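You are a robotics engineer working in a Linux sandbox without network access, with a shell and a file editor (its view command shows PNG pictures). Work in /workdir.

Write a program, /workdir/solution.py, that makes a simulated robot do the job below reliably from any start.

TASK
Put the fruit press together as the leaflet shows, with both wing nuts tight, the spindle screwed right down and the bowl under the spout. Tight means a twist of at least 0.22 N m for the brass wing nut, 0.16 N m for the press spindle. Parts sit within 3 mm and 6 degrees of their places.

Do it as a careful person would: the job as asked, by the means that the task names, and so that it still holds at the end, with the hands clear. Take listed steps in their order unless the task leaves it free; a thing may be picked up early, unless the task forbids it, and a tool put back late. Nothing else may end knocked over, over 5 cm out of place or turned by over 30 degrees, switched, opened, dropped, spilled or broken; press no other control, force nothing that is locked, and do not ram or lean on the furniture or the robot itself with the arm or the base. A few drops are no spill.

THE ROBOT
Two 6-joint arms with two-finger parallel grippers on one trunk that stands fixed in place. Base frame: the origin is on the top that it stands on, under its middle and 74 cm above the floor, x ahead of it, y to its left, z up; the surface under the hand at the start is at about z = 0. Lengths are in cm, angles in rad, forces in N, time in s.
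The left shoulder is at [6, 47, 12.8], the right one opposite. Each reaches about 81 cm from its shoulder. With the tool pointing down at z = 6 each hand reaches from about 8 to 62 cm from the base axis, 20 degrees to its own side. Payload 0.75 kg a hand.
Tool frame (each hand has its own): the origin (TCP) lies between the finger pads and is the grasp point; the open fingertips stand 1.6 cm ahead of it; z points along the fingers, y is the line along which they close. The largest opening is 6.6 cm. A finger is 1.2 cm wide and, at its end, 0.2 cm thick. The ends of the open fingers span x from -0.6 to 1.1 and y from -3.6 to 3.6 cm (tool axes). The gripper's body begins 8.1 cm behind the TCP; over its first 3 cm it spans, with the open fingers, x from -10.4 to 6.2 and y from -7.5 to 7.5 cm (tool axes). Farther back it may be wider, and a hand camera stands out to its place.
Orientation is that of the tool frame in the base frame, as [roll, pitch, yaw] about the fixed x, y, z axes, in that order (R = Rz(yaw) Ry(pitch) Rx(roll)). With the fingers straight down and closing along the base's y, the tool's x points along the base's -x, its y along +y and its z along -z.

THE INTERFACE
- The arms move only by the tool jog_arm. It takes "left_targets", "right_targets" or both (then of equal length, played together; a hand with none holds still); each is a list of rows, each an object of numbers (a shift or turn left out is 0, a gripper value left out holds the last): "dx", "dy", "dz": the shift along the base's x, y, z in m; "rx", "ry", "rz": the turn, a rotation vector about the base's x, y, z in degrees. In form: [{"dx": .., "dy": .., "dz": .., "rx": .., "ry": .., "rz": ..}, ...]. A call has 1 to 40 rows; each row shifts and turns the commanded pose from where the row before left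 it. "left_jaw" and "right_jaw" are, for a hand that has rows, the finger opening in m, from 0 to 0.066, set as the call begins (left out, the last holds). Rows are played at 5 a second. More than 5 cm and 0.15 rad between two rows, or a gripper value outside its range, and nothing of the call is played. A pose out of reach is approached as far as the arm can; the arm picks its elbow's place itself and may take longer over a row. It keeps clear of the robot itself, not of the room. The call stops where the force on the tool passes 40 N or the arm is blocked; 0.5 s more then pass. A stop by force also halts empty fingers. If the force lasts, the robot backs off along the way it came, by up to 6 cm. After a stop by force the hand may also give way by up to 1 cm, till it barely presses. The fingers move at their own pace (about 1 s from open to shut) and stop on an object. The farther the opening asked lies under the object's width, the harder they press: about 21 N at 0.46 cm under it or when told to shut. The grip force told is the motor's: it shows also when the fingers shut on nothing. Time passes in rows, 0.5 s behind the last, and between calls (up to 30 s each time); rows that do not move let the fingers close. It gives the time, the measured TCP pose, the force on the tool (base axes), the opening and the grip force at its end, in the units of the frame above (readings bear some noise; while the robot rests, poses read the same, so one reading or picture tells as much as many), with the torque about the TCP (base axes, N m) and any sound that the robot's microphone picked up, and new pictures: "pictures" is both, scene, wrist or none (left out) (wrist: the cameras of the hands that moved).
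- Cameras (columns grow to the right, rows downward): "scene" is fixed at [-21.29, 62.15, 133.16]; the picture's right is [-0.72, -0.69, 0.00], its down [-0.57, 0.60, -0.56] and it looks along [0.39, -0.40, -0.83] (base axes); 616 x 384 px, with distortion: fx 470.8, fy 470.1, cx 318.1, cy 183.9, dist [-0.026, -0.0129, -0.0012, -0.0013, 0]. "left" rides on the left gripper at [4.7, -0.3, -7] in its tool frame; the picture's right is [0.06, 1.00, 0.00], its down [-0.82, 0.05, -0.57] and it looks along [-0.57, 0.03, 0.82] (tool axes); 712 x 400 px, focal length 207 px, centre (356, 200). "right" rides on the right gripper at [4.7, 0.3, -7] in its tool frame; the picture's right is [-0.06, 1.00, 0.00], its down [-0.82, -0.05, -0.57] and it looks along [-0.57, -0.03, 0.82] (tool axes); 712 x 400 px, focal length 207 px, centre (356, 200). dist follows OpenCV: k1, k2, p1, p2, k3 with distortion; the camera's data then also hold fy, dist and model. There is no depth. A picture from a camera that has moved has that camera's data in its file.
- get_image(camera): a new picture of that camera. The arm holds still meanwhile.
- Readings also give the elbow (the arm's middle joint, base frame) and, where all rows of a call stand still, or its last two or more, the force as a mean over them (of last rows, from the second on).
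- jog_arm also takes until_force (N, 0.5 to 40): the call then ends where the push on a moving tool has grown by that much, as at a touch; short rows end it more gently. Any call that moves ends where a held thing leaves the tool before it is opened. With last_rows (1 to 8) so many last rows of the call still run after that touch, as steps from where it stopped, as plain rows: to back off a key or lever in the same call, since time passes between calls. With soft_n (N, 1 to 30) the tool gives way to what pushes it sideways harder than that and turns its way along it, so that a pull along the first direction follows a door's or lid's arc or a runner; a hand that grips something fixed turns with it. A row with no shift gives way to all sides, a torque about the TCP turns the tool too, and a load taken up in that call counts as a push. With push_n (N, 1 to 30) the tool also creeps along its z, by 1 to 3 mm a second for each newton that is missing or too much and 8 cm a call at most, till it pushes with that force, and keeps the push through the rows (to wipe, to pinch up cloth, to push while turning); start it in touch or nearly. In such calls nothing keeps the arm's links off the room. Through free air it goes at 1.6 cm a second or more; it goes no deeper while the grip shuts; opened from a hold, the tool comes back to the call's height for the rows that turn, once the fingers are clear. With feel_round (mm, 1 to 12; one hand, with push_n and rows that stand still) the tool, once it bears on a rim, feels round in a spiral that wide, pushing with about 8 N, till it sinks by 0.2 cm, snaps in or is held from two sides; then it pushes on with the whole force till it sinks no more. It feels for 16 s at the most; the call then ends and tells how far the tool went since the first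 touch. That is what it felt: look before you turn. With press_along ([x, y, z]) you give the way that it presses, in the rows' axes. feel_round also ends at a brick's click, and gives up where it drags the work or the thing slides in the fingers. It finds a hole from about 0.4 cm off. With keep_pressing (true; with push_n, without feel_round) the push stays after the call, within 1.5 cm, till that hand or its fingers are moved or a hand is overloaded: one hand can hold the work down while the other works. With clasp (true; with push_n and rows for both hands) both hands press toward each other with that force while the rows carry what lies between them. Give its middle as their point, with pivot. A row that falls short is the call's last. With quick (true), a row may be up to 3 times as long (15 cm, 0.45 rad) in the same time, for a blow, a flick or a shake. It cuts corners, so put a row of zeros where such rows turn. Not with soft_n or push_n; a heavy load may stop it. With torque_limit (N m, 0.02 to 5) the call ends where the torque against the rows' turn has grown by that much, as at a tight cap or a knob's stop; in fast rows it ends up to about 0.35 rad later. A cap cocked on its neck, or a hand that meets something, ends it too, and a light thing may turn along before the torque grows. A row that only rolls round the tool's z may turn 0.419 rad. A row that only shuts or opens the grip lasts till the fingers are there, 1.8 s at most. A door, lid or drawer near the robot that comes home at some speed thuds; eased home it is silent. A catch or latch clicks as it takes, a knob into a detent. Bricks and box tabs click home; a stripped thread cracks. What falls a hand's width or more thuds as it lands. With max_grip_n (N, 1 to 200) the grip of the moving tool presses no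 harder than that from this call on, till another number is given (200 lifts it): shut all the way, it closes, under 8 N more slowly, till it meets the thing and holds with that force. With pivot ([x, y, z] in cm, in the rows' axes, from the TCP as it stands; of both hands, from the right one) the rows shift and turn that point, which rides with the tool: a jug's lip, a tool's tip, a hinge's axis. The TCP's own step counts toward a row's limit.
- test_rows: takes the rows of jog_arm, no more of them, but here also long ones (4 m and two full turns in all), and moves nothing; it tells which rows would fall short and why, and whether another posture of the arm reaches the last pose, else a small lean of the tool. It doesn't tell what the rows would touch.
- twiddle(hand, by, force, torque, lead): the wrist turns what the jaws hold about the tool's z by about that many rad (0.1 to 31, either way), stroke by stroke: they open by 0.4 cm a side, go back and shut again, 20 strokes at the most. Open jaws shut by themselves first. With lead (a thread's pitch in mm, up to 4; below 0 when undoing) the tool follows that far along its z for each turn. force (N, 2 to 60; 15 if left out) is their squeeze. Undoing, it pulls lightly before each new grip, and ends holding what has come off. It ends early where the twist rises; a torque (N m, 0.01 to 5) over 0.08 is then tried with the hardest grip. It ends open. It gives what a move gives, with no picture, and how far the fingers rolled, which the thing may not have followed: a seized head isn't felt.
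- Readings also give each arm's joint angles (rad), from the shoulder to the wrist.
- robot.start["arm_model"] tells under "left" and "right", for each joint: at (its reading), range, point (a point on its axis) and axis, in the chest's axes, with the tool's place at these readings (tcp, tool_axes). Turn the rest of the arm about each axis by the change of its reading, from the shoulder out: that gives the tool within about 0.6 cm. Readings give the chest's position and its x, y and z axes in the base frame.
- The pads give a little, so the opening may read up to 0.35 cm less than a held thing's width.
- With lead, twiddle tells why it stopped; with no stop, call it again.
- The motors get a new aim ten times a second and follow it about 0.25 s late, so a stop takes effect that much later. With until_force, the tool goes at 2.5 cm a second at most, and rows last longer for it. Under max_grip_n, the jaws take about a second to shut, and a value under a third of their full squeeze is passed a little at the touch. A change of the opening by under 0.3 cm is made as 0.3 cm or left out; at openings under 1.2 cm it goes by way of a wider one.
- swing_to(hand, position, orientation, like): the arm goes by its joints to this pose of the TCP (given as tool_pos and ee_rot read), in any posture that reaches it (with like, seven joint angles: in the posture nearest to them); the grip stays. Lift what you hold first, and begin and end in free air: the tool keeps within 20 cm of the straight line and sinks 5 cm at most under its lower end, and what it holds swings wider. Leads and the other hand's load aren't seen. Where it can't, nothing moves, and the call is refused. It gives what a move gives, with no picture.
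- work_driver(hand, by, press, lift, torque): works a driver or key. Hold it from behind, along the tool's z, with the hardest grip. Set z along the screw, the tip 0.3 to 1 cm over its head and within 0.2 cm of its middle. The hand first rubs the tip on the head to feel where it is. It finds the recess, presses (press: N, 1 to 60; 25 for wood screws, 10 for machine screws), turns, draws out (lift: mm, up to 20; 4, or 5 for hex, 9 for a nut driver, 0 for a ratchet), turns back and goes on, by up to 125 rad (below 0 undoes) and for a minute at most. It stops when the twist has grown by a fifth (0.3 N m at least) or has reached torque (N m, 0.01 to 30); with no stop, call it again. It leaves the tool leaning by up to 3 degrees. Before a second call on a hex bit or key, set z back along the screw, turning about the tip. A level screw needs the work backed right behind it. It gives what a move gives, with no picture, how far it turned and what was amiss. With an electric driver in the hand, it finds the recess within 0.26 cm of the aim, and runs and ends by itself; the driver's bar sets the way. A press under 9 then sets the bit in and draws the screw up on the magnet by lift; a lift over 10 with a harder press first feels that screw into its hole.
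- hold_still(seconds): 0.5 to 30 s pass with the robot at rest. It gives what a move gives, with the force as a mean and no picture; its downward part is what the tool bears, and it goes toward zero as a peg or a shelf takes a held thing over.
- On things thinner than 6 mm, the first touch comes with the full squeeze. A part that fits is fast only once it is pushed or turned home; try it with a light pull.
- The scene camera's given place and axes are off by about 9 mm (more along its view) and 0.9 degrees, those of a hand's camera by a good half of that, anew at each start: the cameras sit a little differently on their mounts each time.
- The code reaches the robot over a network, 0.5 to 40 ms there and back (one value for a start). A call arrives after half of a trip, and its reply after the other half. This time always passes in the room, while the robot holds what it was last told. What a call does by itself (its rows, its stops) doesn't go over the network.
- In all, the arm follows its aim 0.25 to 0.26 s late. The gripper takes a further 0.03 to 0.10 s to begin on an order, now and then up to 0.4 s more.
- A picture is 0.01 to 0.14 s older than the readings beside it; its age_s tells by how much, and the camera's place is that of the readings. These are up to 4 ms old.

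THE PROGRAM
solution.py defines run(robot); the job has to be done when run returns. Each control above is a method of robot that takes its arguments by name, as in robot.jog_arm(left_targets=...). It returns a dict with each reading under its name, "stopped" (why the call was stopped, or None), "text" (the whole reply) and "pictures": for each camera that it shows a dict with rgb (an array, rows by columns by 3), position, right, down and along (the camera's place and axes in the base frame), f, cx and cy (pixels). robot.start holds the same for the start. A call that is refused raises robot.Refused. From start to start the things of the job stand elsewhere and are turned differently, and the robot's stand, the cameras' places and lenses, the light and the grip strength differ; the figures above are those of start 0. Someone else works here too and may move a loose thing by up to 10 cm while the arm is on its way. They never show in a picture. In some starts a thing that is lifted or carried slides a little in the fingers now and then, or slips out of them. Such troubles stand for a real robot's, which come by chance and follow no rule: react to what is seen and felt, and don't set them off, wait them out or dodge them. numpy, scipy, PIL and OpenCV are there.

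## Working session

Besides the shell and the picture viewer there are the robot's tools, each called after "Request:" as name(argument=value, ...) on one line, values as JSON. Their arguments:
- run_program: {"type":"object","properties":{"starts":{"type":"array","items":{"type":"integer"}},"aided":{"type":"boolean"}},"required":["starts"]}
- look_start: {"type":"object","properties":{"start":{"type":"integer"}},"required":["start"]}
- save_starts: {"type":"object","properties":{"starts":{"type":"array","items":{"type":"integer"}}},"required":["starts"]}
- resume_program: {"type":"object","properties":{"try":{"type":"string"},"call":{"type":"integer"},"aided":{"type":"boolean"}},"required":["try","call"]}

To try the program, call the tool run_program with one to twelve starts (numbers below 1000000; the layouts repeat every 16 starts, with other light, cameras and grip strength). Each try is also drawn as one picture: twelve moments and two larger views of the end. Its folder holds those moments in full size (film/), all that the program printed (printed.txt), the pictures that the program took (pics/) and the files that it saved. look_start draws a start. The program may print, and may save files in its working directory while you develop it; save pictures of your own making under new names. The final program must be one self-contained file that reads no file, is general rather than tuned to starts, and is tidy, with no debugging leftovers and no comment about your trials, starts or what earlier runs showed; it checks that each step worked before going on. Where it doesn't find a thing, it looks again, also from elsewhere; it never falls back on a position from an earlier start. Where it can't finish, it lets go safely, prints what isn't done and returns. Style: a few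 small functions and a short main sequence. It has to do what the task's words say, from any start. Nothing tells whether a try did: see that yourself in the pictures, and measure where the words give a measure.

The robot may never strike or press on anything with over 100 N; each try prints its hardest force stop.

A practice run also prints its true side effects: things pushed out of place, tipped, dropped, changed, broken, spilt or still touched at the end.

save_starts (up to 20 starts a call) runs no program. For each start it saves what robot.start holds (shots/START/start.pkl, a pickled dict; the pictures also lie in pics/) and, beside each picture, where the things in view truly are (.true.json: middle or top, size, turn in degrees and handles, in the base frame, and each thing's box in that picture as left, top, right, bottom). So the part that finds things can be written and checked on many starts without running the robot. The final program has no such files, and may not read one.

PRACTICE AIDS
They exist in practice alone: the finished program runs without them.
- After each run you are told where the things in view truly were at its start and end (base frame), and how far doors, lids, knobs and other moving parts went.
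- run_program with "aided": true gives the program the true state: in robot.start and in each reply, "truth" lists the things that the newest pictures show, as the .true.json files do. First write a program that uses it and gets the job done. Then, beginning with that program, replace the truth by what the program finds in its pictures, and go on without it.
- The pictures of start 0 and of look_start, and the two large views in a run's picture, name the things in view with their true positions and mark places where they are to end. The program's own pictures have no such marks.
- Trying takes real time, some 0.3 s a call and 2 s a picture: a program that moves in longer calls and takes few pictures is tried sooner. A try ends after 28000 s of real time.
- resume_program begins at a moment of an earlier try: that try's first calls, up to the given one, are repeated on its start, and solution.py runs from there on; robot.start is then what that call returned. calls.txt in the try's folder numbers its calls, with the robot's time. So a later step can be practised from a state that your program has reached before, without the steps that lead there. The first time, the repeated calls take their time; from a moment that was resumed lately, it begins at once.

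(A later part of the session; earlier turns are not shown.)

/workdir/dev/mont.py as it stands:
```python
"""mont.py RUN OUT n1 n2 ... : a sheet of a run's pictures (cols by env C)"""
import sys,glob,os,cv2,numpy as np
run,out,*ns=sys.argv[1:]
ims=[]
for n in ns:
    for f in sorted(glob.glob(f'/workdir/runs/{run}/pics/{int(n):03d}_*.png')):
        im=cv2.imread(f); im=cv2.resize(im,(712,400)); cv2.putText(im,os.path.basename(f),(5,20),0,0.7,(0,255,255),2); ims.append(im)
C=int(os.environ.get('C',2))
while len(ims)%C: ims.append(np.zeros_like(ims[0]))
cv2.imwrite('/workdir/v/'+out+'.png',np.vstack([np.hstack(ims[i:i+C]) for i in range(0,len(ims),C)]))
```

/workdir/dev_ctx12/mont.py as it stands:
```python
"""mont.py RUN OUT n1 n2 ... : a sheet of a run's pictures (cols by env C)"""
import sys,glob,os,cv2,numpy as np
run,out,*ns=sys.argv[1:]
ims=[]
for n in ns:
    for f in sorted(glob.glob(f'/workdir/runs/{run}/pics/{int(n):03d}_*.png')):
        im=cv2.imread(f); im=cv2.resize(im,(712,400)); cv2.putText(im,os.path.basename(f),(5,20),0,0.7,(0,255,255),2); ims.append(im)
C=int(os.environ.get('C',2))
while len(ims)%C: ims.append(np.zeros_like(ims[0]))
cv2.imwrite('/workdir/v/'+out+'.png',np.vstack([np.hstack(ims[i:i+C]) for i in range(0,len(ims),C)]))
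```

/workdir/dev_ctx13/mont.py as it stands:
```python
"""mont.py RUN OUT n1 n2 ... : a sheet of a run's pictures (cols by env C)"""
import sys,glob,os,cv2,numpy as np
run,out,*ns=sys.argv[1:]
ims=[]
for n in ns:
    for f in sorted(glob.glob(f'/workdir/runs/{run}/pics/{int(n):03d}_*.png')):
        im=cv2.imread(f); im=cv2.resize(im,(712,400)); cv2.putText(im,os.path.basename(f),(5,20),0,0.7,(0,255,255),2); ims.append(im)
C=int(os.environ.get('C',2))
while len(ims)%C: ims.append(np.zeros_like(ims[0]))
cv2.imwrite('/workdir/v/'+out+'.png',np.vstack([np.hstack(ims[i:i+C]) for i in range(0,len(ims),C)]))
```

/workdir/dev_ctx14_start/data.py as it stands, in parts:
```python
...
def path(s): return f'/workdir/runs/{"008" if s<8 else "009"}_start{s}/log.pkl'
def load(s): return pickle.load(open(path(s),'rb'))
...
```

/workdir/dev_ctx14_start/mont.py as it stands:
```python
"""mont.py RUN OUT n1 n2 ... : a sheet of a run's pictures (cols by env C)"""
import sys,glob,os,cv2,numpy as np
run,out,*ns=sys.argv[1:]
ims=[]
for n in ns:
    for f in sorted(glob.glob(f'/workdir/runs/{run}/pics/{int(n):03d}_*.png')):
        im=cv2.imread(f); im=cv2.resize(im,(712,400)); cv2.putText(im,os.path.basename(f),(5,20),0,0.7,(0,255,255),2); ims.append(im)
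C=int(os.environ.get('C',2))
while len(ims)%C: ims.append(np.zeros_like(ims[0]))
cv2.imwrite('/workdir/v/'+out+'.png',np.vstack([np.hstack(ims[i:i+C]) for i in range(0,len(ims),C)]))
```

Request:
run_program(starts=[140,141,142,143,144,145,146,147,148,149,150,151])

```text
start 140: the program ran to its end; ended at 2354 s after 1181 calls; force stops 0; side effects: none; picture: runs/057_start140/film.png
truly, at the start (base frame, cm): press stave middle [33.1, 32.4, 4.6], turned -86.0 degrees; press stave middle [33.4, 28.4, 4.6], turned -86.0 degrees; press stave middle [33.7, 24.4, 4.6], turned -86.0 degrees; press stave middle [33.9, 20.4, 4.6], turned -86.0 degrees; press stave middle [39.7, 32.8, 4.6], turned -86.0 degrees; press stave middle [40.0, 28.8, 4.6], turned -86.0 degrees; press stave middle [40.2, 24.8, 4.6], turned -86.0 degrees; press stave middle [40.5, 20.9, 4.6], turned -86.0 degrees; press hoop middle [57.3, 35.6, 0.9], turned -93.0 degrees; drain grid middle [34.0, 44.1, 0.8], turned 103.0 degrees; pressing plate middle [39.4, -27.9, 1.9], turned -86.0 degrees; packing block middle [21.3, -22.8, 1.2], turned -167.0 degrees; cross beam middle [50.4, -32.1, 1.1], turned -87.0 degrees; cider bowl middle [13.5, -27.4, 1.7], turned 105.0 degrees; brass wing nut middle [25.0, -34.3, 1.1], turned 95.0 degrees; brass wing nut middle [22.3, -44.8, 1.1], turned 25.0 degrees
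truly, at the end (base frame, cm): press stave middle [38.5, -6.3, 10.4], turned -112.0 degrees; press stave middle [34.8, -2.6, 10.4], turned -157.0 degrees; press stave middle [47.3, -2.6, 10.4], turned 157.0 degrees; press stave middle [47.3, 2.6, 10.4], turned -158.0 degrees; press stave middle [38.4, 6.4, 10.4], turned -67.0 degrees; press stave middle [34.7, 2.7, 10.4], turned 158.0 degrees; press stave middle [43.6, 6.3, 10.4], turned -113.0 degrees; press stave middle [43.7, -6.3, 10.4], turned 112.0 degrees; press hoop middle [41.1, 0.1, 13.9], turned 157.0 degrees; drain grid middle [41.0, 0.0, 7.2], turned 90.0 degrees; pressing plate middle [41.0, 0.0, 9.9], turned -86.0 degrees; packing block middle [41.0, 0.1, 13.0], turned 180.0 degrees; cross beam middle [41.0, 0.1, 17.6], turned 90.0 degrees; cider bowl middle [28.2, -0.1, 3.1], turned -17.0 degrees; brass wing nut middle [41.0, -11.8, 18.9], turned -23.0 degrees; brass wing nut middle [41.0, 11.8, 18.9], turned 74.0 degrees

start 141: the program ran to its end; ended at 2175 s after 1059 calls; force stops 0; side effects: none; picture: runs/057_start141/film.png
truly, at the start (base frame, cm): press stave middle [42.1, 40.6, 4.6], turned -119.0 degrees; press stave middle [40.1, 37.1, 4.6], turned -119.0 degrees; press stave middle [38.1, 33.6, 4.6], turned -119.0 degrees; press stave middle [36.2, 30.1, 4.6], turned -119.0 degrees; press stave middle [47.8, 37.4, 4.6], turned -119.0 degrees; press stave middle [45.9, 33.9, 4.6], turned -119.0 degrees; press stave middle [43.9, 30.4, 4.6], turned -119.0 degrees; press stave middle [41.9, 26.9, 4.6], turned -119.0 degrees; press hoop middle [47.6, 56.7, 0.9], turned 171.0 degrees; drain grid middle [25.0, 58.7, 0.8], turned 137.0 degrees; pressing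 plate middle [54.5, 10.4, 1.9], turned 13.0 degrees; packing block middle [10.8, -23.3, 1.2], turned 42.0 degrees; cross beam middle [39.7, -24.5, 1.1], turned -87.0 degrees; cider bowl middle [7.6, -8.6, 1.7], turned -169.0 degrees; brass wing nut middle [17.8, -27.7, 1.1], turned -72.0 degrees; brass wing nut middle [21.0, -51.7, 1.1], turned -162.0 degrees
truly, at the end (base frame, cm): press stave middle [28.4, 11.2, 10.4], turned -67.0 degrees; press stave middle [24.8, 2.4, 10.4], turned -157.0 degrees; press stave middle [24.7, 7.6, 10.4], turned 158.0 degrees; press stave middle [33.6, -1.2, 10.4], turned 113.0 degrees; press stave middle [28.4, -1.2, 10.4], turned -112.0 degrees; press stave middle [37.2, 2.4, 10.4], turned 158.0 degrees; press hoop middle [30.9, 5.0, 13.9], turned 158.0 degrees; drain grid middle [30.9, 4.9, 7.2], turned 90.0 degrees; pressing plate middle [31.0, 5.0, 9.9], turned 18.0 degrees; packing block middle [30.9, 5.0, 13.0], turned 0.0 degrees; cross beam middle [31.0, 5.0, 17.6], turned -90.0 degrees; cider bowl middle [18.2, 5.0, 3.1], turned -32.0 degrees; brass wing nut middle [31.0, -6.8, 18.9], turned 159.0 degrees; press spindle middle [31.0, 5.0, 17.9], turned 122.0 degrees; screw holder middle [31.5, -41.5, 1.5], turned -90.0 degrees; stave holder middle [42.0, 33.8, 1.1], turned -119.0 degrees

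start 142: the program ran to its end; ended at 2227 s after 1140 calls; force stops 0; side effects: none; picture: runs/057_start142/film.png
truly, at the start (base frame, cm): press stave middle [52.3, 44.5, 4.6], turned -115.0 degrees; press stave middle [50.6, 40.9, 4.6], turned -115.0 degrees; press stave middle [48.9, 37.3, 4.6], turned -115.0 degrees; press stave middle [47.2, 33.6, 4.6], turned -115.0 degrees; press stave middle [58.3, 41.8, 4.6], turned -115.0 degrees; press stave middle [56.6, 38.1, 4.6], turned -115.0 degrees; press stave middle [54.9, 34.5, 4.6], turned -115.0 degrees; press stave middle [53.2, 30.9, 4.6], turned -115.0 degrees; press hoop middle [52.7, 61.3, 0.9], turned 63.0 degrees; drain grid middle [16.3, 28.8, 0.8], turned 175.0 degrees; pressing plate middle [61.1, 15.0, 1.9], turned -32.0 degrees; packing block middle [14.5, -33.5, 1.2], turned 30.0 degrees; cross beam middle [48.4, -26.4, 1.1], turned -93.0 degrees; cider bowl middle [14.9, -12.4, 1.7], turned -90.0 degrees; brass wing nut middle [25.6, -19.4, 1.1], turned -1.0 degrees; brass wing nut middle [39.2, -52.2, 1.1], turned -155.0 degrees
truly, at the end (base frame, cm): press stave middle [47.3, 12.6, 10.4], turned -157.0 degrees; press stave middle [34.8, 7.4, 10.4], turned -158.0 degrees; press stave middle [38.4, 16.3, 10.4], turned -67.0 degrees; press stave middle [47.3, 7.4, 10.4], turned 157.0 degrees; press stave middle [34.7, 12.5, 10.4], turned 158.0 degrees; press stave middle [43.6, 16.3, 10.4], turned -111.0 degrees; press stave middle [38.4, 3.7, 10.4], turned -112.0 degrees; press stave middle [43.5, 3.7, 10.4], turned 112.0 degrees; press hoop middle [41.0, 10.0, 13.9], turned 68.0 degrees; drain grid middle [41.0, 9.9, 7.2], turned -90.0 degrees; pressing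 plate middle [41.0, 10.0, 9.9], turned -16.0 degrees; packing block middle [41.1, 10.0, 13.0], turned 0.0 degrees; cross beam middle [41.0, 10.1, 17.6], turned -90.0 degrees; cider bowl middle [28.5, 10.0, 3.1], turned 6.0 degrees; brass wing nut middle [41.0, -1.8, 19.0], turned 28.0 degrees; brass wing nut middle [41.0, 21.8, 18.9], turned -178.0 degrees

start 143: the program ran to its end; ended at 2297 s after 1189 calls; force stops 0; side effects: none; picture: runs/057_start143/film.png
truly, at the start (base frame, cm): press stave middle [53.7, 35.1, 4.6], turned -129.0 degrees; press stave middle [51.2, 31.9, 4.6], turned -129.0 degrees; press stave middle [48.7, 28.8, 4.6], turned -129.0 degrees; press stave middle [46.2, 25.7, 4.6], turned -129.0 degrees; press stave middle [58.9, 30.9, 4.6], turned -129.0 degrees; press stave middle [56.4, 27.8, 4.6], turned -129.0 degrees; press stave middle [53.9, 24.7, 4.6], turned -129.0 degrees; press stave middle [51.4, 21.6, 4.6], turned -129.0 degrees; press hoop middle [50.6, 51.8, 0.9], turned 139.0 degrees; drain grid middle [24.0, 38.5, 0.8], turned 90.0 degrees; pressing plate middle [39.2, -20.5, 1.9], turned -96.0 degrees; packing block middle [28.1, -51.6, 1.2], turned 47.0 degrees; cross beam middle [45.0, -44.8, 1.1], turned -98.0 degrees; cider bowl middle [25.5, -16.1, 1.7], turned -129.0 degrees; brass wing nut middle [3.3, -25.0, 1.1], turned 4.0 degrees; brass wing nut middle [19.8, -38.2, 1.1], turned 122.0 degrees
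truly, at the end (base frame, cm): press stave middle [38.7, -1.3, 10.4], turned 113.0 degrees; press stave middle [29.7, 7.6, 10.4], turned 158.0 degrees; press stave middle [42.3, 7.6, 10.4], turned -157.0 degrees; press stave middle [38.6, 11.2, 10.4], turned -112.0 degrees; press stave middle [42.2, 2.4, 10.4], turned 158.0 degrees; press stave middle [33.4, 11.3, 10.4], turned -67.0 degrees; press stave middle [29.8, 2.4, 10.4], turned -158.0 degrees; press stave middle [33.4, -1.4, 10.4], turned -113.0 degrees; press hoop middle [36.1, 5.0, 13.9], turned 158.0 degrees; drain grid middle [36.1, 5.0, 7.2], turned 90.0 degrees; pressing plate middle [36.0, 5.0, 9.9], turned -97.0 degrees; packing block middle [36.0, 5.0, 13.0], turned -90.0 degrees; cross beam middle [36.1, 5.1, 17.6], turned -90.0 degrees; cider bowl middle [23.3, 5.0, 3.1], turned -132.0 degrees; brass wing nut middle [36.0, -6.8, 18.9], turned -173.0 degrees; brass wing nut middle [36.0, 16.8, 18.9], turned 13.0 degrees

start 144: the program ran to its end; ended at 2545 s after 1294 calls; force stops 0; side effects: none; picture: runs/057_start144/film.png
truly, at the start (base frame, cm): press stave middle [31.3, 21.2, 4.6], turned -63.0 degrees; press stave middle [33.2, 17.6, 4.6], turned -63.0 degrees; press stave middle [35.0, 14.1, 4.6], turned -63.0 degrees; press stave middle [36.9, 10.5, 4.6], turned -63.0 degrees; press stave middle [37.2, 24.2, 4.6], turned -63.0 degrees; press stave middle [39.0, 20.7, 4.6], turned -63.0 degrees; press stave middle [40.9, 17.1, 4.6], turned -63.0 degrees; press stave middle [42.7, 13.6, 4.6], turned -63.0 degrees; press hoop middle [64.4, 37.8, 0.9], turned 166.0 degrees; drain grid middle [21.8, 38.9, 0.8], turned -126.0 degrees; pressing plate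 middle [40.3, -36.2, 1.9], turned -7.0 degrees; packing block middle [29.8, -67.9, 1.2], turned -42.0 degrees; cross beam middle [51.3, -39.0, 1.1], turned -88.0 degrees; cider bowl middle [24.7, -40.1, 1.7], turned -91.0 degrees; brass wing nut middle [24.0, -54.7, 1.1], turned -91.0 degrees; brass wing nut middle [32.0, -55.8, 1.1], turned 142.0 degrees
truly, at the end (base frame, cm): press stave middle [38.3, -16.3, 10.4], turned 67.0 degrees; press stave middle [38.4, -3.8, 10.4], turned 112.0 degrees; press stave middle [47.3, -12.6, 10.4], turned 158.0 degrees; press stave middle [47.3, -7.5, 10.4], turned 22.0 degrees; press stave middle [34.7, -12.7, 10.4], turned 23.0 degrees; press stave middle [34.7, -7.4, 10.4], turned 157.0 degrees; press stave middle [43.6, -16.4, 10.4], turned 112.0 degrees; press stave middle [43.5, -3.7, 10.4], turned -113.0 degrees; press hoop middle [40.9, -10.1, 13.9], turned 158.0 degrees; drain grid middle [41.0, -10.1, 7.2], turned -90.0 degrees; pressing plate middle [41.0, -10.1, 9.9], turned -4.0 degrees; packing block middle [41.0, -10.1, 13.0], turned 0.0 degrees; cross beam middle [41.0, -10.0, 17.6], turned -90.0 degrees; cider bowl middle [28.3, -10.1, 3.1], turned -75.0 degrees; brass wing nut middle [41.0, -21.8, 18.9], turned -90.0 degrees; brass wing nut middle [41.0, 1.8, 19.0], turned -135.0 degrees

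start 145: the program ran to its end; ended at 2334 s after 1210 calls; force stops 0; side effects: none; picture: runs/057_start145/film.png
truly, at the start (base frame, cm): press stave middle [42.4, 32.4, 4.6], turned -105.0 degrees; press stave middle [41.4, 28.5, 4.6], turned -105.0 degrees; press stave middle [40.3, 24.7, 4.6], turned -105.0 degrees; press stave middle [39.3, 20.8, 4.6], turned -105.0 degrees; press stave middle [48.7, 30.7, 4.6], turned -105.0 degrees; press stave middle [47.7, 26.9, 4.6], turned -105.0 degrees; press stave middle [46.7, 23.0, 4.6], turned -105.0 degrees; press stave middle [45.7, 19.1, 4.6], turned -105.0 degrees; press hoop middle [47.1, 50.9, 0.9], turned -51.0 degrees; drain grid middle [18.1, 26.7, 0.8], turned -98.0 degrees; pressing plate middle [32.1, -23.4, 1.9], turned -95.0 degrees; packing block middle [18.3, -36.0, 1.2], turned 93.0 degrees; cross beam middle [46.8, -31.1, 1.1], turned -88.0 degrees; cider bowl middle [12.2, -13.3, 1.7], turned 104.0 degrees; brass wing nut middle [24.4, -41.3, 1.1], turned 131.0 degrees; brass wing nut middle [30.7, -56.7, 1.1], turned 124.0 degrees
truly, at the end (base frame, cm): press stave middle [29.7, -2.6, 10.4], turned -157.0 degrees; press stave middle [29.7, 2.6, 10.4], turned 157.0 degrees; press stave middle [33.4, -6.3, 10.4], turned -112.0 degrees; press stave middle [33.4, 6.3, 10.4], turned -68.0 degrees; press stave middle [42.3, -2.7, 10.4], turned -23.0 degrees; press stave middle [38.6, 6.2, 10.4], turned -113.0 degrees; press stave middle [42.2, 2.6, 10.4], turned -158.0 degrees; press stave middle [38.6, -6.3, 10.4], turned -68.0 degrees; press hoop middle [35.9, -0.1, 13.9], turned -22.0 degrees; drain grid middle [36.1, 0.0, 7.2], turned -90.0 degrees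; pressing plate middle [36.0, -0.1, 9.9], turned -67.0 degrees; packing block middle [36.0, 0.1, 13.0], turned -90.0 degrees; cross beam middle [36.0, 0.0, 17.6], turned 90.0 degrees; cider bowl middle [23.3, -0.1, 3.1], turned 148.0 degrees; brass wing nut middle [36.0, 11.8, 18.9], turned 25.0 degrees; brass wing nut middle [36.0, -11.8, 18.9], turned 111.0 degrees

start 146: the program ran to its end; ended at 2332 s after 1210 calls; force stops 0; side effects: none; picture: runs/057_start146/film.png
truly, at the start (base frame, cm): press stave middle [36.8, 38.8, 4.6], turned -110.0 degrees; press stave middle [35.4, 35.1, 4.6], turned -110.0 degrees; press stave middle [34.1, 31.3, 4.6], turned -110.0 degrees; press stave middle [32.7, 27.5, 4.6], turned -110.0 degrees; press stave middle [43.0, 36.6, 4.6], turned -110.0 degrees; press stave middle [41.7, 32.8, 4.6], turned -110.0 degrees; press stave middle [40.3, 29.1, 4.6], turned -110.0 degrees; press stave middle [38.9, 25.3, 4.6], turned -110.0 degrees; press hoop middle [51.0, 56.9, 0.9], turned 123.0 degrees; drain grid middle [19.1, 28.5, 0.8], turned 27.0 degrees; pressing plate middle [58.0, 6.1, 1.9], turned -151.0 degrees; packing block middle [9.5, -30.6, 1.2], turned 104.0 degrees; cross beam middle [46.8, -29.1, 1.1], turned -94.0 degrees; cider bowl middle [28.6, -22.6, 1.7], turned 17.0 degrees; brass wing nut middle [16.7, -34.9, 1.1], turned -137.0 degrees; brass wing nut middle [30.5, -49.2, 1.1], turned -40.0 degrees
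truly, at the end (base frame, cm): press stave middle [38.6, 11.2, 10.4], turned -112.0 degrees; press stave middle [33.4, 11.2, 10.4], turned -67.0 degrees; press stave middle [29.7, 7.6, 10.4], turned 157.0 degrees; press stave middle [33.4, -1.3, 10.4], turned -112.0 degrees; press stave middle [42.3, 2.5, 10.4], turned 158.0 degrees; press stave middle [38.6, -1.4, 10.4], turned 113.0 degrees; press stave middle [42.3, 7.6, 10.4], turned -157.0 degrees; press stave middle [29.7, 2.5, 10.4], turned -158.0 degrees; press hoop middle [36.0, 4.8, 13.9], turned 113.0 degrees; pressing plate middle [36.0, 5.1, 9.9], turned -135.0 degrees; packing block middle [36.1, 5.1, 13.0], turned 0.0 degrees; cross beam middle [36.1, 4.9, 17.6], turned -90.0 degrees; cider bowl middle [23.3, 4.9, 3.1], turned 16.0 degrees; brass wing nut middle [36.0, 16.8, 18.9], turned 167.0 degrees; press spindle middle [36.1, 4.9, 17.9], turned 104.0 degrees; screw holder middle [39.3, -45.2, 1.5], turned -93.0 degrees

start 147: the program ran to its end; ended at 2240 s after 1133 calls; force stops 1, the hardest at 40 N; side effects: none; picture: runs/057_start147/film.png
truly, at the start (base frame, cm): press stave middle [42.9, 42.6, 4.6], turned -99.0 degrees; press stave middle [42.3, 38.6, 4.6], turned -99.0 degrees; press stave middle [41.7, 34.7, 4.6], turned -99.0 degrees; press stave middle [41.0, 30.7, 4.6], turned -99.0 degrees; press stave middle [49.5, 41.5, 4.6], turned -99.0 degrees; press stave middle [48.8, 37.5, 4.6], turned -99.0 degrees; press stave middle [48.2, 33.6, 4.6], turned -99.0 degrees; press stave middle [47.5, 29.7, 4.6], turned -99.0 degrees; press hoop middle [58.6, 59.9, 0.9], turned 134.0 degrees; drain grid middle [22.7, 41.4, 0.8], turned 126.0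 degrees; pressing plate middle [39.8, -13.4, 1.9], turned 19.0 degrees; packing block middle [21.5, -20.4, 1.2], turned 4.0 degrees; cross beam middle [51.7, -25.7, 1.1], turned -90.0 degrees; cider bowl middle [23.4, -11.4, 1.7], turned -138.0 degrees; brass wing nut middle [31.6, -32.4, 1.1], turned -25.0 degrees; brass wing nut middle [18.7, -34.2, 1.1], turned 20.0 degrees
truly, at the end (base frame, cm): press stave middle [34.7, 12.6, 10.4], turned 158.0 degrees; press stave middle [38.4, 3.7, 10.4], turned -113.0 degrees; press stave middle [47.2, 12.5, 10.4], turned -157.0 degrees; press stave middle [34.7, 7.4, 10.4], turned -157.0 degrees; press stave middle [43.5, 3.7, 10.4], turned 113.0 degrees; press stave middle [43.6, 16.3, 10.4], turned -112.0 degrees; press stave middle [38.4, 16.3, 10.4], turned 113.0 degrees; press hoop middle [40.8, 10.0, 13.9], turned 157.0 degrees; drain grid middle [41.0, 10.0, 7.2], turned -90.0 degrees; pressing plate middle [41.0, 10.0, 9.9], turned 20.0 degrees; packing block middle [41.0, 10.0, 13.0], turned 90.0 degrees; cross beam middle [41.0, 10.1, 17.6], turned -90.0 degrees; cider bowl middle [28.2, 10.0, 3.1], turned -49.0 degrees; brass wing nut middle [41.0, -1.8, 19.0], turned 27.0 degrees; brass wing nut middle [41.0, 21.8, 18.9], turned 13.0 degrees; press spindle middle [41.0, 10.1, 17.9], turned 30.0 degrees

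start 148: the program ran to its end; ended at 2371 s after 1211 calls; force stops 0; side effects: none; picture: runs/057_start148/film.png
truly, at the start (base frame, cm): press stave middle [45.9, 31.1, 4.6], turned -83.0 degrees; press stave middle [46.4, 27.1, 4.6], turned -83.0 degrees; press stave middle [46.9, 23.2, 4.6], turned -83.0 degrees; press stave middle [47.3, 19.2, 4.6], turned -83.0 degrees; press stave middle [52.5, 31.9, 4.6], turned -83.0 degrees; press stave middle [52.9, 27.9, 4.6], turned -83.0 degrees; press stave middle [53.4, 23.9, 4.6], turned -83.0 degrees; press stave middle [53.9, 20.0, 4.6], turned -83.0 degrees; press hoop middle [51.1, 47.8, 0.9], turned -171.0 degrees; drain grid middle [30.2, 25.6, 0.8], turned -137.0 degrees; pressing plate middle [35.8, -27.1, 1.9], turned 166.0 degrees; packing block middle [16.7, -13.3, 1.2], turned 50.0 degrees; cross beam middle [50.8, -33.4, 1.1], turned -94.0 degrees; cider bowl middle [19.8, -29.4, 1.7], turned 9.0 degrees; brass wing nut middle [29.6, -39.6, 1.1], turned -76.0 degrees; brass wing nut middle [34.2, -41.4, 1.1], turned 91.0 degrees
truly, at the end (base frame, cm): press stave middle [38.4, 6.3, 10.4], turned -68.0 degrees; press stave middle [34.7, 2.6, 10.4], turned 158.0 degrees; press stave middle [38.4, -6.3, 10.4], turned -113.0 degrees; press stave middle [47.3, -2.6, 10.4], turned 157.0 degrees; press stave middle [43.6, -6.3, 10.4], turned -66.0 degrees; press stave middle [34.7, -2.6, 10.4], turned -158.0 degrees; press stave middle [47.2, 2.6, 10.4], turned -158.0 degrees; press stave middle [43.6, 6.3, 10.4], turned -113.0 degrees; press hoop middle [41.1, 0.0, 13.9], turned -68.0 degrees; drain grid middle [41.1, 0.0, 7.2], turned 90.0 degrees; pressing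 plate middle [41.0, 0.1, 9.9], turned 165.0 degrees; packing block middle [41.0, 0.0, 13.0], turned 0.0 degrees; cross beam middle [40.9, 0.0, 17.6], turned -90.0 degrees; cider bowl middle [28.1, 0.0, 3.1], turned -94.0 degrees; brass wing nut middle [41.0, -11.8, 19.0], turned -20.0 degrees; brass wing nut middle [41.0, 11.8, 18.9], turned 62.0 degrees

start 149: the program ran to its end; ended at 1414 s after 736 calls; force stops 0; side effects: none; picture: runs/057_start149/film.png
truly, at the start (base frame, cm): press stave middle [36.2, 33.6, 4.6], turned -74.0 degrees; press stave middle [37.3, 29.7, 4.6], turned -74.0 degrees; press stave middle [38.4, 25.9, 4.6], turned -74.0 degrees; press stave middle [39.5, 22.0, 4.6], turned -74.0 degrees; press stave middle [42.5, 35.4, 4.6], turned -74.0 degrees; press stave middle [43.6, 31.5, 4.6], turned -74.0 degrees; press stave middle [44.7, 27.7, 4.6], turned -74.0 degrees; press stave middle [45.8, 23.9, 4.6], turned -74.0 degrees; press hoop middle [63.0, 48.1, 0.9], turned 108.0 degrees; drain grid middle [37.9, 51.2, 0.8], turned 55.0 degrees; pressing plate middle [36.0, -28.5, 1.9], turned -137.0 degrees; packing block middle [16.4, -17.6, 1.2], turned -66.0 degrees; cross beam middle [49.6, -36.7, 1.1], turned 81.0 degrees; cider bowl middle [7.5, -21.4, 1.7], turned 150.0 degrees; brass wing nut middle [20.8, -32.1, 1.1], turned -69.0 degrees; brass wing nut middle [24.2, -54.0, 1.1], turned 11.0 degrees
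truly, at the end (base frame, cm): press stave middle [38.4, -6.2, 10.4], turned -112.0 degrees; press stave middle [38.5, 6.0, 10.4], turned -67.0 degrees; press stave middle [34.9, 2.6, 10.4], turned 158.0 degrees; press stave middle [47.3, 2.6, 10.4], turned -158.0 degrees; press stave middle [43.6, -6.2, 10.4], turned -68.0 degrees; press stave middle [34.7, -2.7, 10.4], turned -158.0 degrees; press stave middle [47.3, -2.6, 10.4], turned 158.0 degrees; press stave middle [43.5, 6.0, 10.4], turned -113.0 degrees; press hoop middle [40.9, 0.1, 15.3], turned -22.0 degrees; drain grid middle [40.8, -0.3, 7.2], turned -89.0 degrees; pressing plate middle [41.0, 0.0, 9.9], turned -137.0 degrees; packing block middle [45.4, -2.3, 11.5], turned -112.0 degrees; cross beam middle [49.6, -36.7, 1.1], turned 81.0 degrees; cider bowl middle [7.5, -21.4, 1.7], turned 150.0 degrees; brass wing nut middle [20.8, -32.1, 1.1], turned -69.0 degrees; brass wing nut middle [24.2, -54.0, 1.1], turned 11.0 degrees
Stopped: the hoop could not be put in its place. Not done: hoop, beam, nut, spindle, bowl.

start 150: the program ran to its end; ended at 2252 s after 1114 calls; force stops 0; side effects: none; picture: runs/057_start150/film.png
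truly, at the start (base frame, cm): press stave middle [42.3, 43.7, 4.6], turned -95.0 degrees; press stave middle [41.9, 39.7, 4.6], turned -95.0 degrees; press stave middle [41.5, 35.7, 4.6], turned -95.0 degrees; press stave middle [41.2, 31.7, 4.6], turned -95.0 degrees; press stave middle [48.8, 43.1, 4.6], turned -95.0 degrees; press stave middle [48.5, 39.1, 4.6], turned -95.0 degrees; press stave middle [48.1, 35.1, 4.6], turned -95.0 degrees; press stave middle [47.8, 31.2, 4.6], turned -95.0 degrees; press hoop middle [32.9, 60.2, 0.9], turned -87.0 degrees; drain grid middle [23.8, 42.9, 0.8], turned -28.0 degrees; pressing plate middle [40.9, -13.0, 1.9], turned -176.0 degrees; packing block middle [25.3, -23.6, 1.2], turned 125.0 degrees; cross beam middle [51.0, -22.0, 1.1], turned -90.0 degrees; cider bowl middle [22.8, -6.1, 1.7], turned 46.0 degrees; brass wing nut middle [28.3, -16.0, 1.1], turned 19.0 degrees; brass wing nut middle [25.3, -34.4, 1.1], turned 40.0 degrees
truly, at the end (base frame, cm): press stave middle [38.4, 16.2, 10.4], turned -68.0 degrees; press stave middle [34.7, 12.6, 10.4], turned 158.0 degrees; press stave middle [43.7, 3.7, 10.4], turned -67.0 degrees; press stave middle [38.4, 3.7, 10.4], turned -113.0 degrees; press stave middle [43.6, 16.3, 10.4], turned -112.0 degrees; press stave middle [47.4, 7.4, 10.4], turned 158.0 degrees; press stave middle [34.7, 7.4, 10.4], turned -157.0 degrees; press hoop middle [41.1, 10.0, 13.9], turned -67.0 degrees; drain grid middle [40.9, 10.1, 7.2], turned -90.0 degrees; pressing plate middle [41.0, 10.2, 9.9], turned -178.0 degrees; packing block middle [41.1, 10.0, 13.0], turned -180.0 degrees; cross beam middle [41.0, 10.0, 17.6], turned -90.0 degrees; cider bowl middle [28.2,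 10.1, 3.1], turned 168.0 degrees; brass wing nut middle [41.0, 21.8, 18.9], turned 7.0 degrees; press spindle middle [41.0, 10.0, 17.9], turned -119.0 degrees; screw holder middle [40.1, -38.4, 1.5], turned -127.0 degrees

start 151: the program ran to its end; ended at 2221 s after 1099 calls; force stops 0; side effects: none; picture: runs/057_start151/film.png
truly, at the start (base frame, cm): press stave middle [40.6, 46.7, 4.6], turned -96.0 degrees; press stave middle [40.2, 42.7, 4.6], turned -96.0 degrees; press stave middle [39.8, 38.8, 4.6], turned -96.0 degrees; press stave middle [39.3, 34.8, 4.6], turned -96.0 degrees; press stave middle [47.2, 46.0, 4.6], turned -96.0 degrees; press stave middle [46.8, 42.0, 4.6], turned -96.0 degrees; press stave middle [46.3, 38.1, 4.6], turned -96.0 degrees; press stave middle [45.9, 34.1, 4.6], turned -96.0 degrees; press hoop middle [14.2, 26.0, 0.9], turned 179.0 degrees; drain grid middle [21.5, 54.9, 0.8], turned -42.0 degrees; pressing plate middle [42.3, -16.1, 1.9], turned -95.0 degrees; packing block middle [24.6, -50.1, 1.2], turned -135.0 degrees; cross beam middle [51.8, -23.1, 1.1], turned -90.0 degrees; cider bowl middle [30.0, -16.8, 1.7], turned -110.0 degrees; brass wing nut middle [42.0, -26.7, 1.1], turned 76.0 degrees; brass wing nut middle [27.9, -37.8, 1.1], turned 128.0 degrees
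truly, at the end (base frame, cm): press stave middle [47.2, 12.6, 10.4], turned -157.0 degrees; press stave middle [34.7, 7.4, 10.4], turned -158.0 degrees; press stave middle [38.4, 3.6, 10.4], turned -113.0 degrees; press stave middle [38.4, 16.3, 10.4], turned -67.0 degrees; press stave middle [43.6, 3.7, 10.4], turned 113.0 degrees; press stave middle [34.7, 12.6, 10.4], turned 157.0 degrees; press stave middle [43.6, 16.3, 10.4], turned -113.0 degrees; press stave middle [47.2, 7.4, 10.4], turned 158.0 degrees; press hoop middle [40.8, 10.0, 13.9], turned -158.0 degrees; pressing plate middle [41.0, 9.9, 9.9], turned -86.0 degrees; packing block middle [41.0, 10.0, 13.0], turned 180.0 degrees; cross beam middle [41.0, 10.1, 17.6], turned -90.0 degrees; brass wing nut middle [41.0, 21.8, 18.9], turned 15.0 degrees; press spindle middle [41.0, 10.1, 17.9], turned -119.0 degrees; stave holder middle [43.2, 40.4, 1.1], turned -96.0 degrees; screw holder middle [42.0, -35.9, 1.5], turned -93.0 degrees
```

```bash
cd /workdir; cmp solution.py built_ctx14_a.py && echo same; ls runs/057_start149; for s in 140 141 142 143 144 145 146 147 148 149 150 151; do echo $s $(cat runs/057_start$s/printed.txt); done; head -5 runs/057_start149/calls.txt; ls runs/057_start149/pics | wc -l
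```

```text
same
calls.txt
film
film.png
pics
printed.txt
solution.py
140
141
142
143
144
145
146
147
148
149 Stopped: the hoop could not be put in its place. Not done: hoop, beam, nut, spindle, bowl.
150
151
1 3.0 s jog_arm
2 6.9 s jog_arm
3 8.9 s jog_arm
4 11.3 s jog_arm
5 13.8 s jog_arm
364
```

View /workdir/runs/057_start149/film.png

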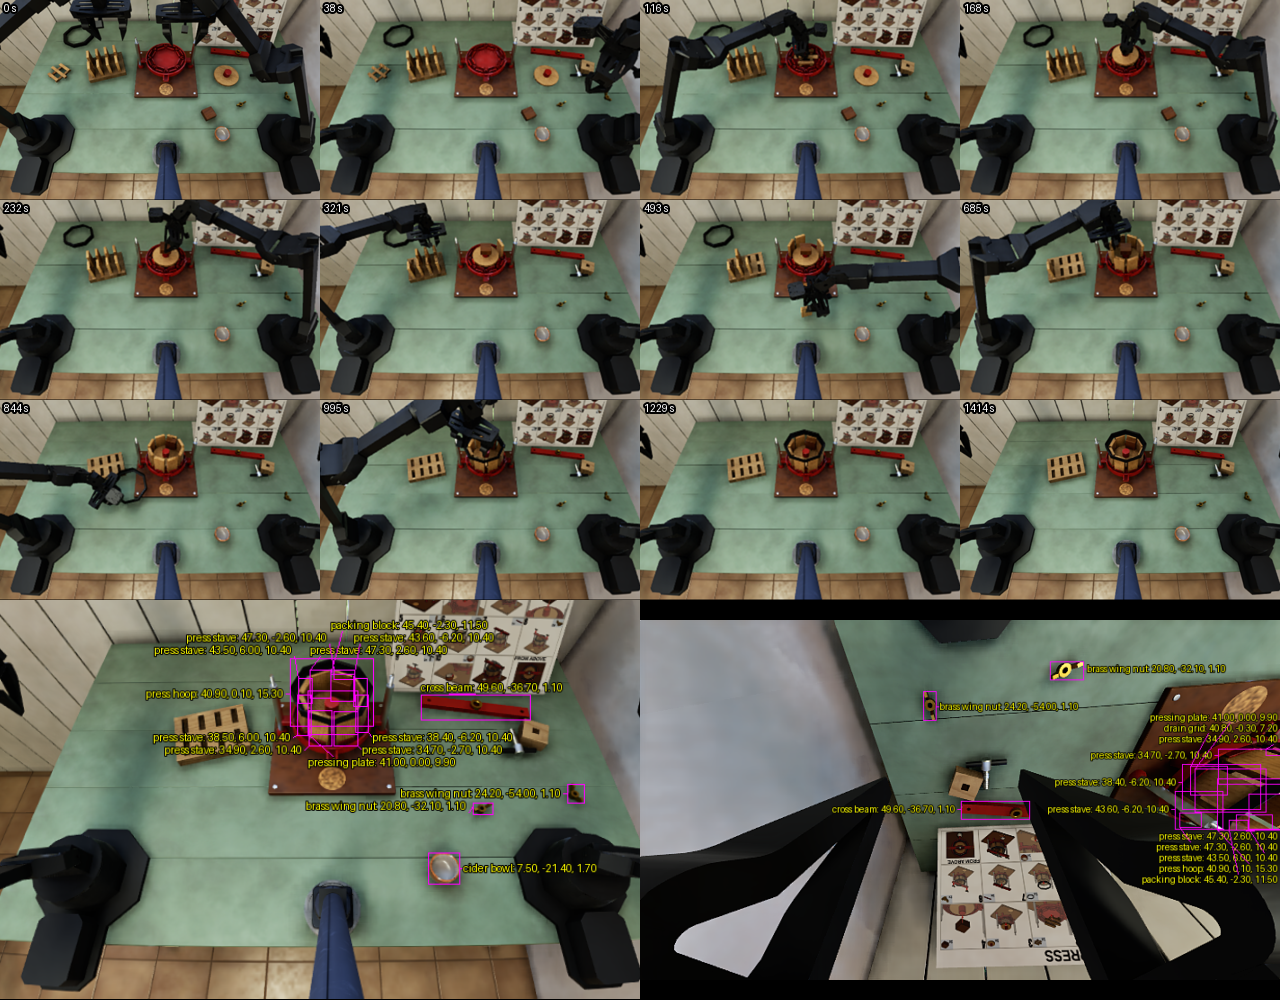

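```bash
cd /workdir/runs/057_start149; python - <<'E'
import glob,json,os
F=sorted(glob.glob('pics/*.json'),key=lambda f:int(os.path.basename(f).split('_')[0]))
print(json.load(open(F[10])).keys())
for f in F:
    n=int(os.path.basename(f).split('_')[0])
    if n>=100:
        p=json.load(open(f)); print(os.path.basename(f)[:-5],[round(x) for x in p['position']],end=' | ')
E
ls film; awk 'NR%20==0' calls.txt | tr '\n' ';'
```

```text
dict_keys(['position', 'right', 'down', 'along', 'f', 'cx', 'cy', 'age_s'])
102_right [39, -6, 18] | 111_right [39, -7, 20] | 114_right [20, -28, 15] | 116_right [19, -25, 10] | 126_right [19, -24, 9] | 129_right [41, -7, 20] | 132_right [41, -7, 20] | 141_right [41, -7, 20] | 149_right [41, -8, 21] | 154_left [39, 48, 19] | 156_left [40, 45, 15] | 166_left [40, 43, 15] | 170_left [41, 2, 21] | 173_left [41, 2, 21] | 184_left [40, 3, 21] | 186_left [39, 22, 23] | 189_left [40, 23, 17] | 198_left [41, 23, 17] | 201_left [39, 9, 23] | 203_left [39, 9, 23] | 213_left [38, 9, 22] | 216_left [29, 20, 21] | 218_left [32, 21, 15] | 226_left [33, 21, 16] | 228_left [45, 10, 21] | 231_left [45, 10, 22] | 240_left [45, 10, 20] | 247_left [44, 10, 21] | 252_left [45, 10, 21] | 262_left [44, 11, 21] | 264_left [38, 26, 24] | 267_left [39, 26, 18] | 276_left [40, 26, 18] | 278_left [15, 6, 16] | 285_left [15, 6, 17] | 288_right [19, -10, 20] | 290_right [18, -8, 15] | 299_right [18, -7, 16] | 301_right [44, -9, 22] | 304_right [44, -9, 22] | 313_right [44, -9, 21] | 321_right [44, -10, 21] | 330_right [44, -11, 20] | 334_left [35, 29, 21] | 336_left [37, 30, 17] | 344_left [38, 30, 17] | 346_left [32, 4, 23] | 350_left [33, 4, 23] | 360_left [32, 5, 23] | 362_left [32, 25, 24] | 364_left [33, 25, 18] | 374_left [34, 25, 18] | 377_left [37, 9, 23] | 379_left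 [37, 9, 23] | 390_left [37, 9, 23] | 392_left [31, 28, 24] | 394_left [32, 29, 18] | 402_left [32, 29, 18] | 406_left [34, 5, 24] | 408_left [34, 5, 23] | 418_left [33, 5, 24] | 420_left [24, 31, 19] | 422_left [27, 32, 14] | 433_left [29, 32, 15] | 435_left [32, -3, 20] | 438_left [32, -3, 21] | 446_left [32, -3, 20] | 457_left [30, -2, 19] | 459_left [54, 45, 18] | 461_left [54, 45, 12] | 468_left [55, 44, 10] | 473_left [23, 8, 34] | 476_left [39, 20, 34] | 479_right [39, -17, 33] | 481_right [23, -5, 34] | 484_left [24, 30, 16] | 486_left [25, 27, 12] | 499_left [16, 19, 35] | 501_left [31, 32, 35] | 504_right [31, -8, 32] | 507_left [19, 23, 16] | 509_left [20, 24, 10] | 524_left [16, 19, 35] | 526_left [31, 31, 35] | 529_right [31, -8, 32] | 532_left [18, 15, 16] | 534_left [20, 14, 12] | 544_left [20, 14, 11] | 548_left [34, 7, 26] | 552_left [23, 8, 34] | 554_left [39, 19, 34] | 557_right [39, -18, 33] | 559_right [22, -7, 34] | 561_right [37, -8, 29] | 563_right [36, -8, 26] | 575_left [23, 7, 34] | 577_left [39, 20, 34] | 580_right [39, -18, 34] | 582_right [23, -6, 34] | 584_right [35, -9, 30] | 586_right [36, -9, 25] | 596_left [22, 8, 34] | 598_left [39, 20, 34] | 601_right [39, -17, 33] | 604_right [23, -6, 34] | 607_left [36, 10, 31] | 609_left [36, 10, 26] | 618_left [23, 8, 34] | 620_left [39, 20, 34] | 623_right [39, -16, 33] | 625_right [23, -6, 33] | 627_right [30, -3, 31] | 629_right [31, -3, 25] | 642_left [23, 7, 34] | 644_left [39, 20, 34] | 647_right [40, -17, 34] | 649_right [23, -6, 33] | 652_left [32, 5, 31] | 654_left [33, 6, 26] | 668_left [24, 8, 34] | 670_left [39, 21, 34] | 673_right [39, -16, 33] | 675_right [23, -6, 34] | 677_right [31, -5, 30] | 679_right [31, -3, 25] | 690_left [23, 7, 33] | 692_left [39, 20, 34] | 695_right [40, -18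, 33] | 697_right [23, -6, 34] | 701_left [35, 11, 30] | 703_left [37, 11, 25] | 714_left [23, 8, 34] | 716_left [40, 20, 34] | 719_right [39, -17, 33] | 721_right [23, -6, 35] | 723_right [41, -8, 30] | 725_right [41, -8, 27] | 739_left [23, 7, 33] | 741_left [40, 20, 34] | 744_right [39, -18, 34] | 746_right [23, -6, 34] | 749_left [40, 8, 32] | 751_left [41, 9, 27] | 762_left [24, 7, 34] | 764_left [40, 20, 34] | 767_right [39, -18, 33] | 769_right [23, -6, 34] | 772_right [34, -1, 33] | 774_right [33, 0, 27] | 787_left [23, 6, 34] | 789_left [39, 19, 34] | 792_right [39, -18, 33] | 794_right [23, -6, 34] | 00_0s.png
01_38s.png
02_116s.png
03_168s.png
04_232s.png
05_321s.png
06_493s.png
07_685s.png
08_844s.png
09_995s.png
10_1229s.png
11_1414s.png
20 77.9 s jog_arm;40 112.0 s jog_arm;60 148.9 s jog_arm;80 181.0 s jog_arm;100 211.1 s jog_arm;120 240.2 s jog_arm;140 291.3 s jog_arm;160 325.8 s jog_arm;180 357.4 s jog_arm;200 398.3 s jog_arm;220 422.7 s jog_arm;240 464.3 s jog_arm;260 506.7 s jog_arm;280 530.1 s jog_arm;300 566.9 s jog_arm;320 609.7 s jog_arm;340 643.5 s jog_arm;360 686.7 s jog_arm;380 717.4 s jog_arm;400 749.9 s jog_arm;420 784.8 s jog_arm;440 835.1 s jog_arm;460 876.5 s jog_arm;480 916.3 s jog_arm;500 953.5 s jog_arm;520 991.4 s jog_arm;540 1027.3 s jog_arm;560 1070.2 s jog_arm;580 1106.7 s jog_arm;600 1150.1 s jog_arm;620 1184.7 s jog_arm;640 1222.3 s jog_arm;660 1260.3 s jog_arm;680 1300.7 s jog_arm;700 1339.6 s jog_arm;720 1380.0 s jog_arm;
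```

```bash
cd /workdir/dev; python mont.py 057_start149 m149 418 435 446 457 473 476 479 481
```

```text
(no output)
```

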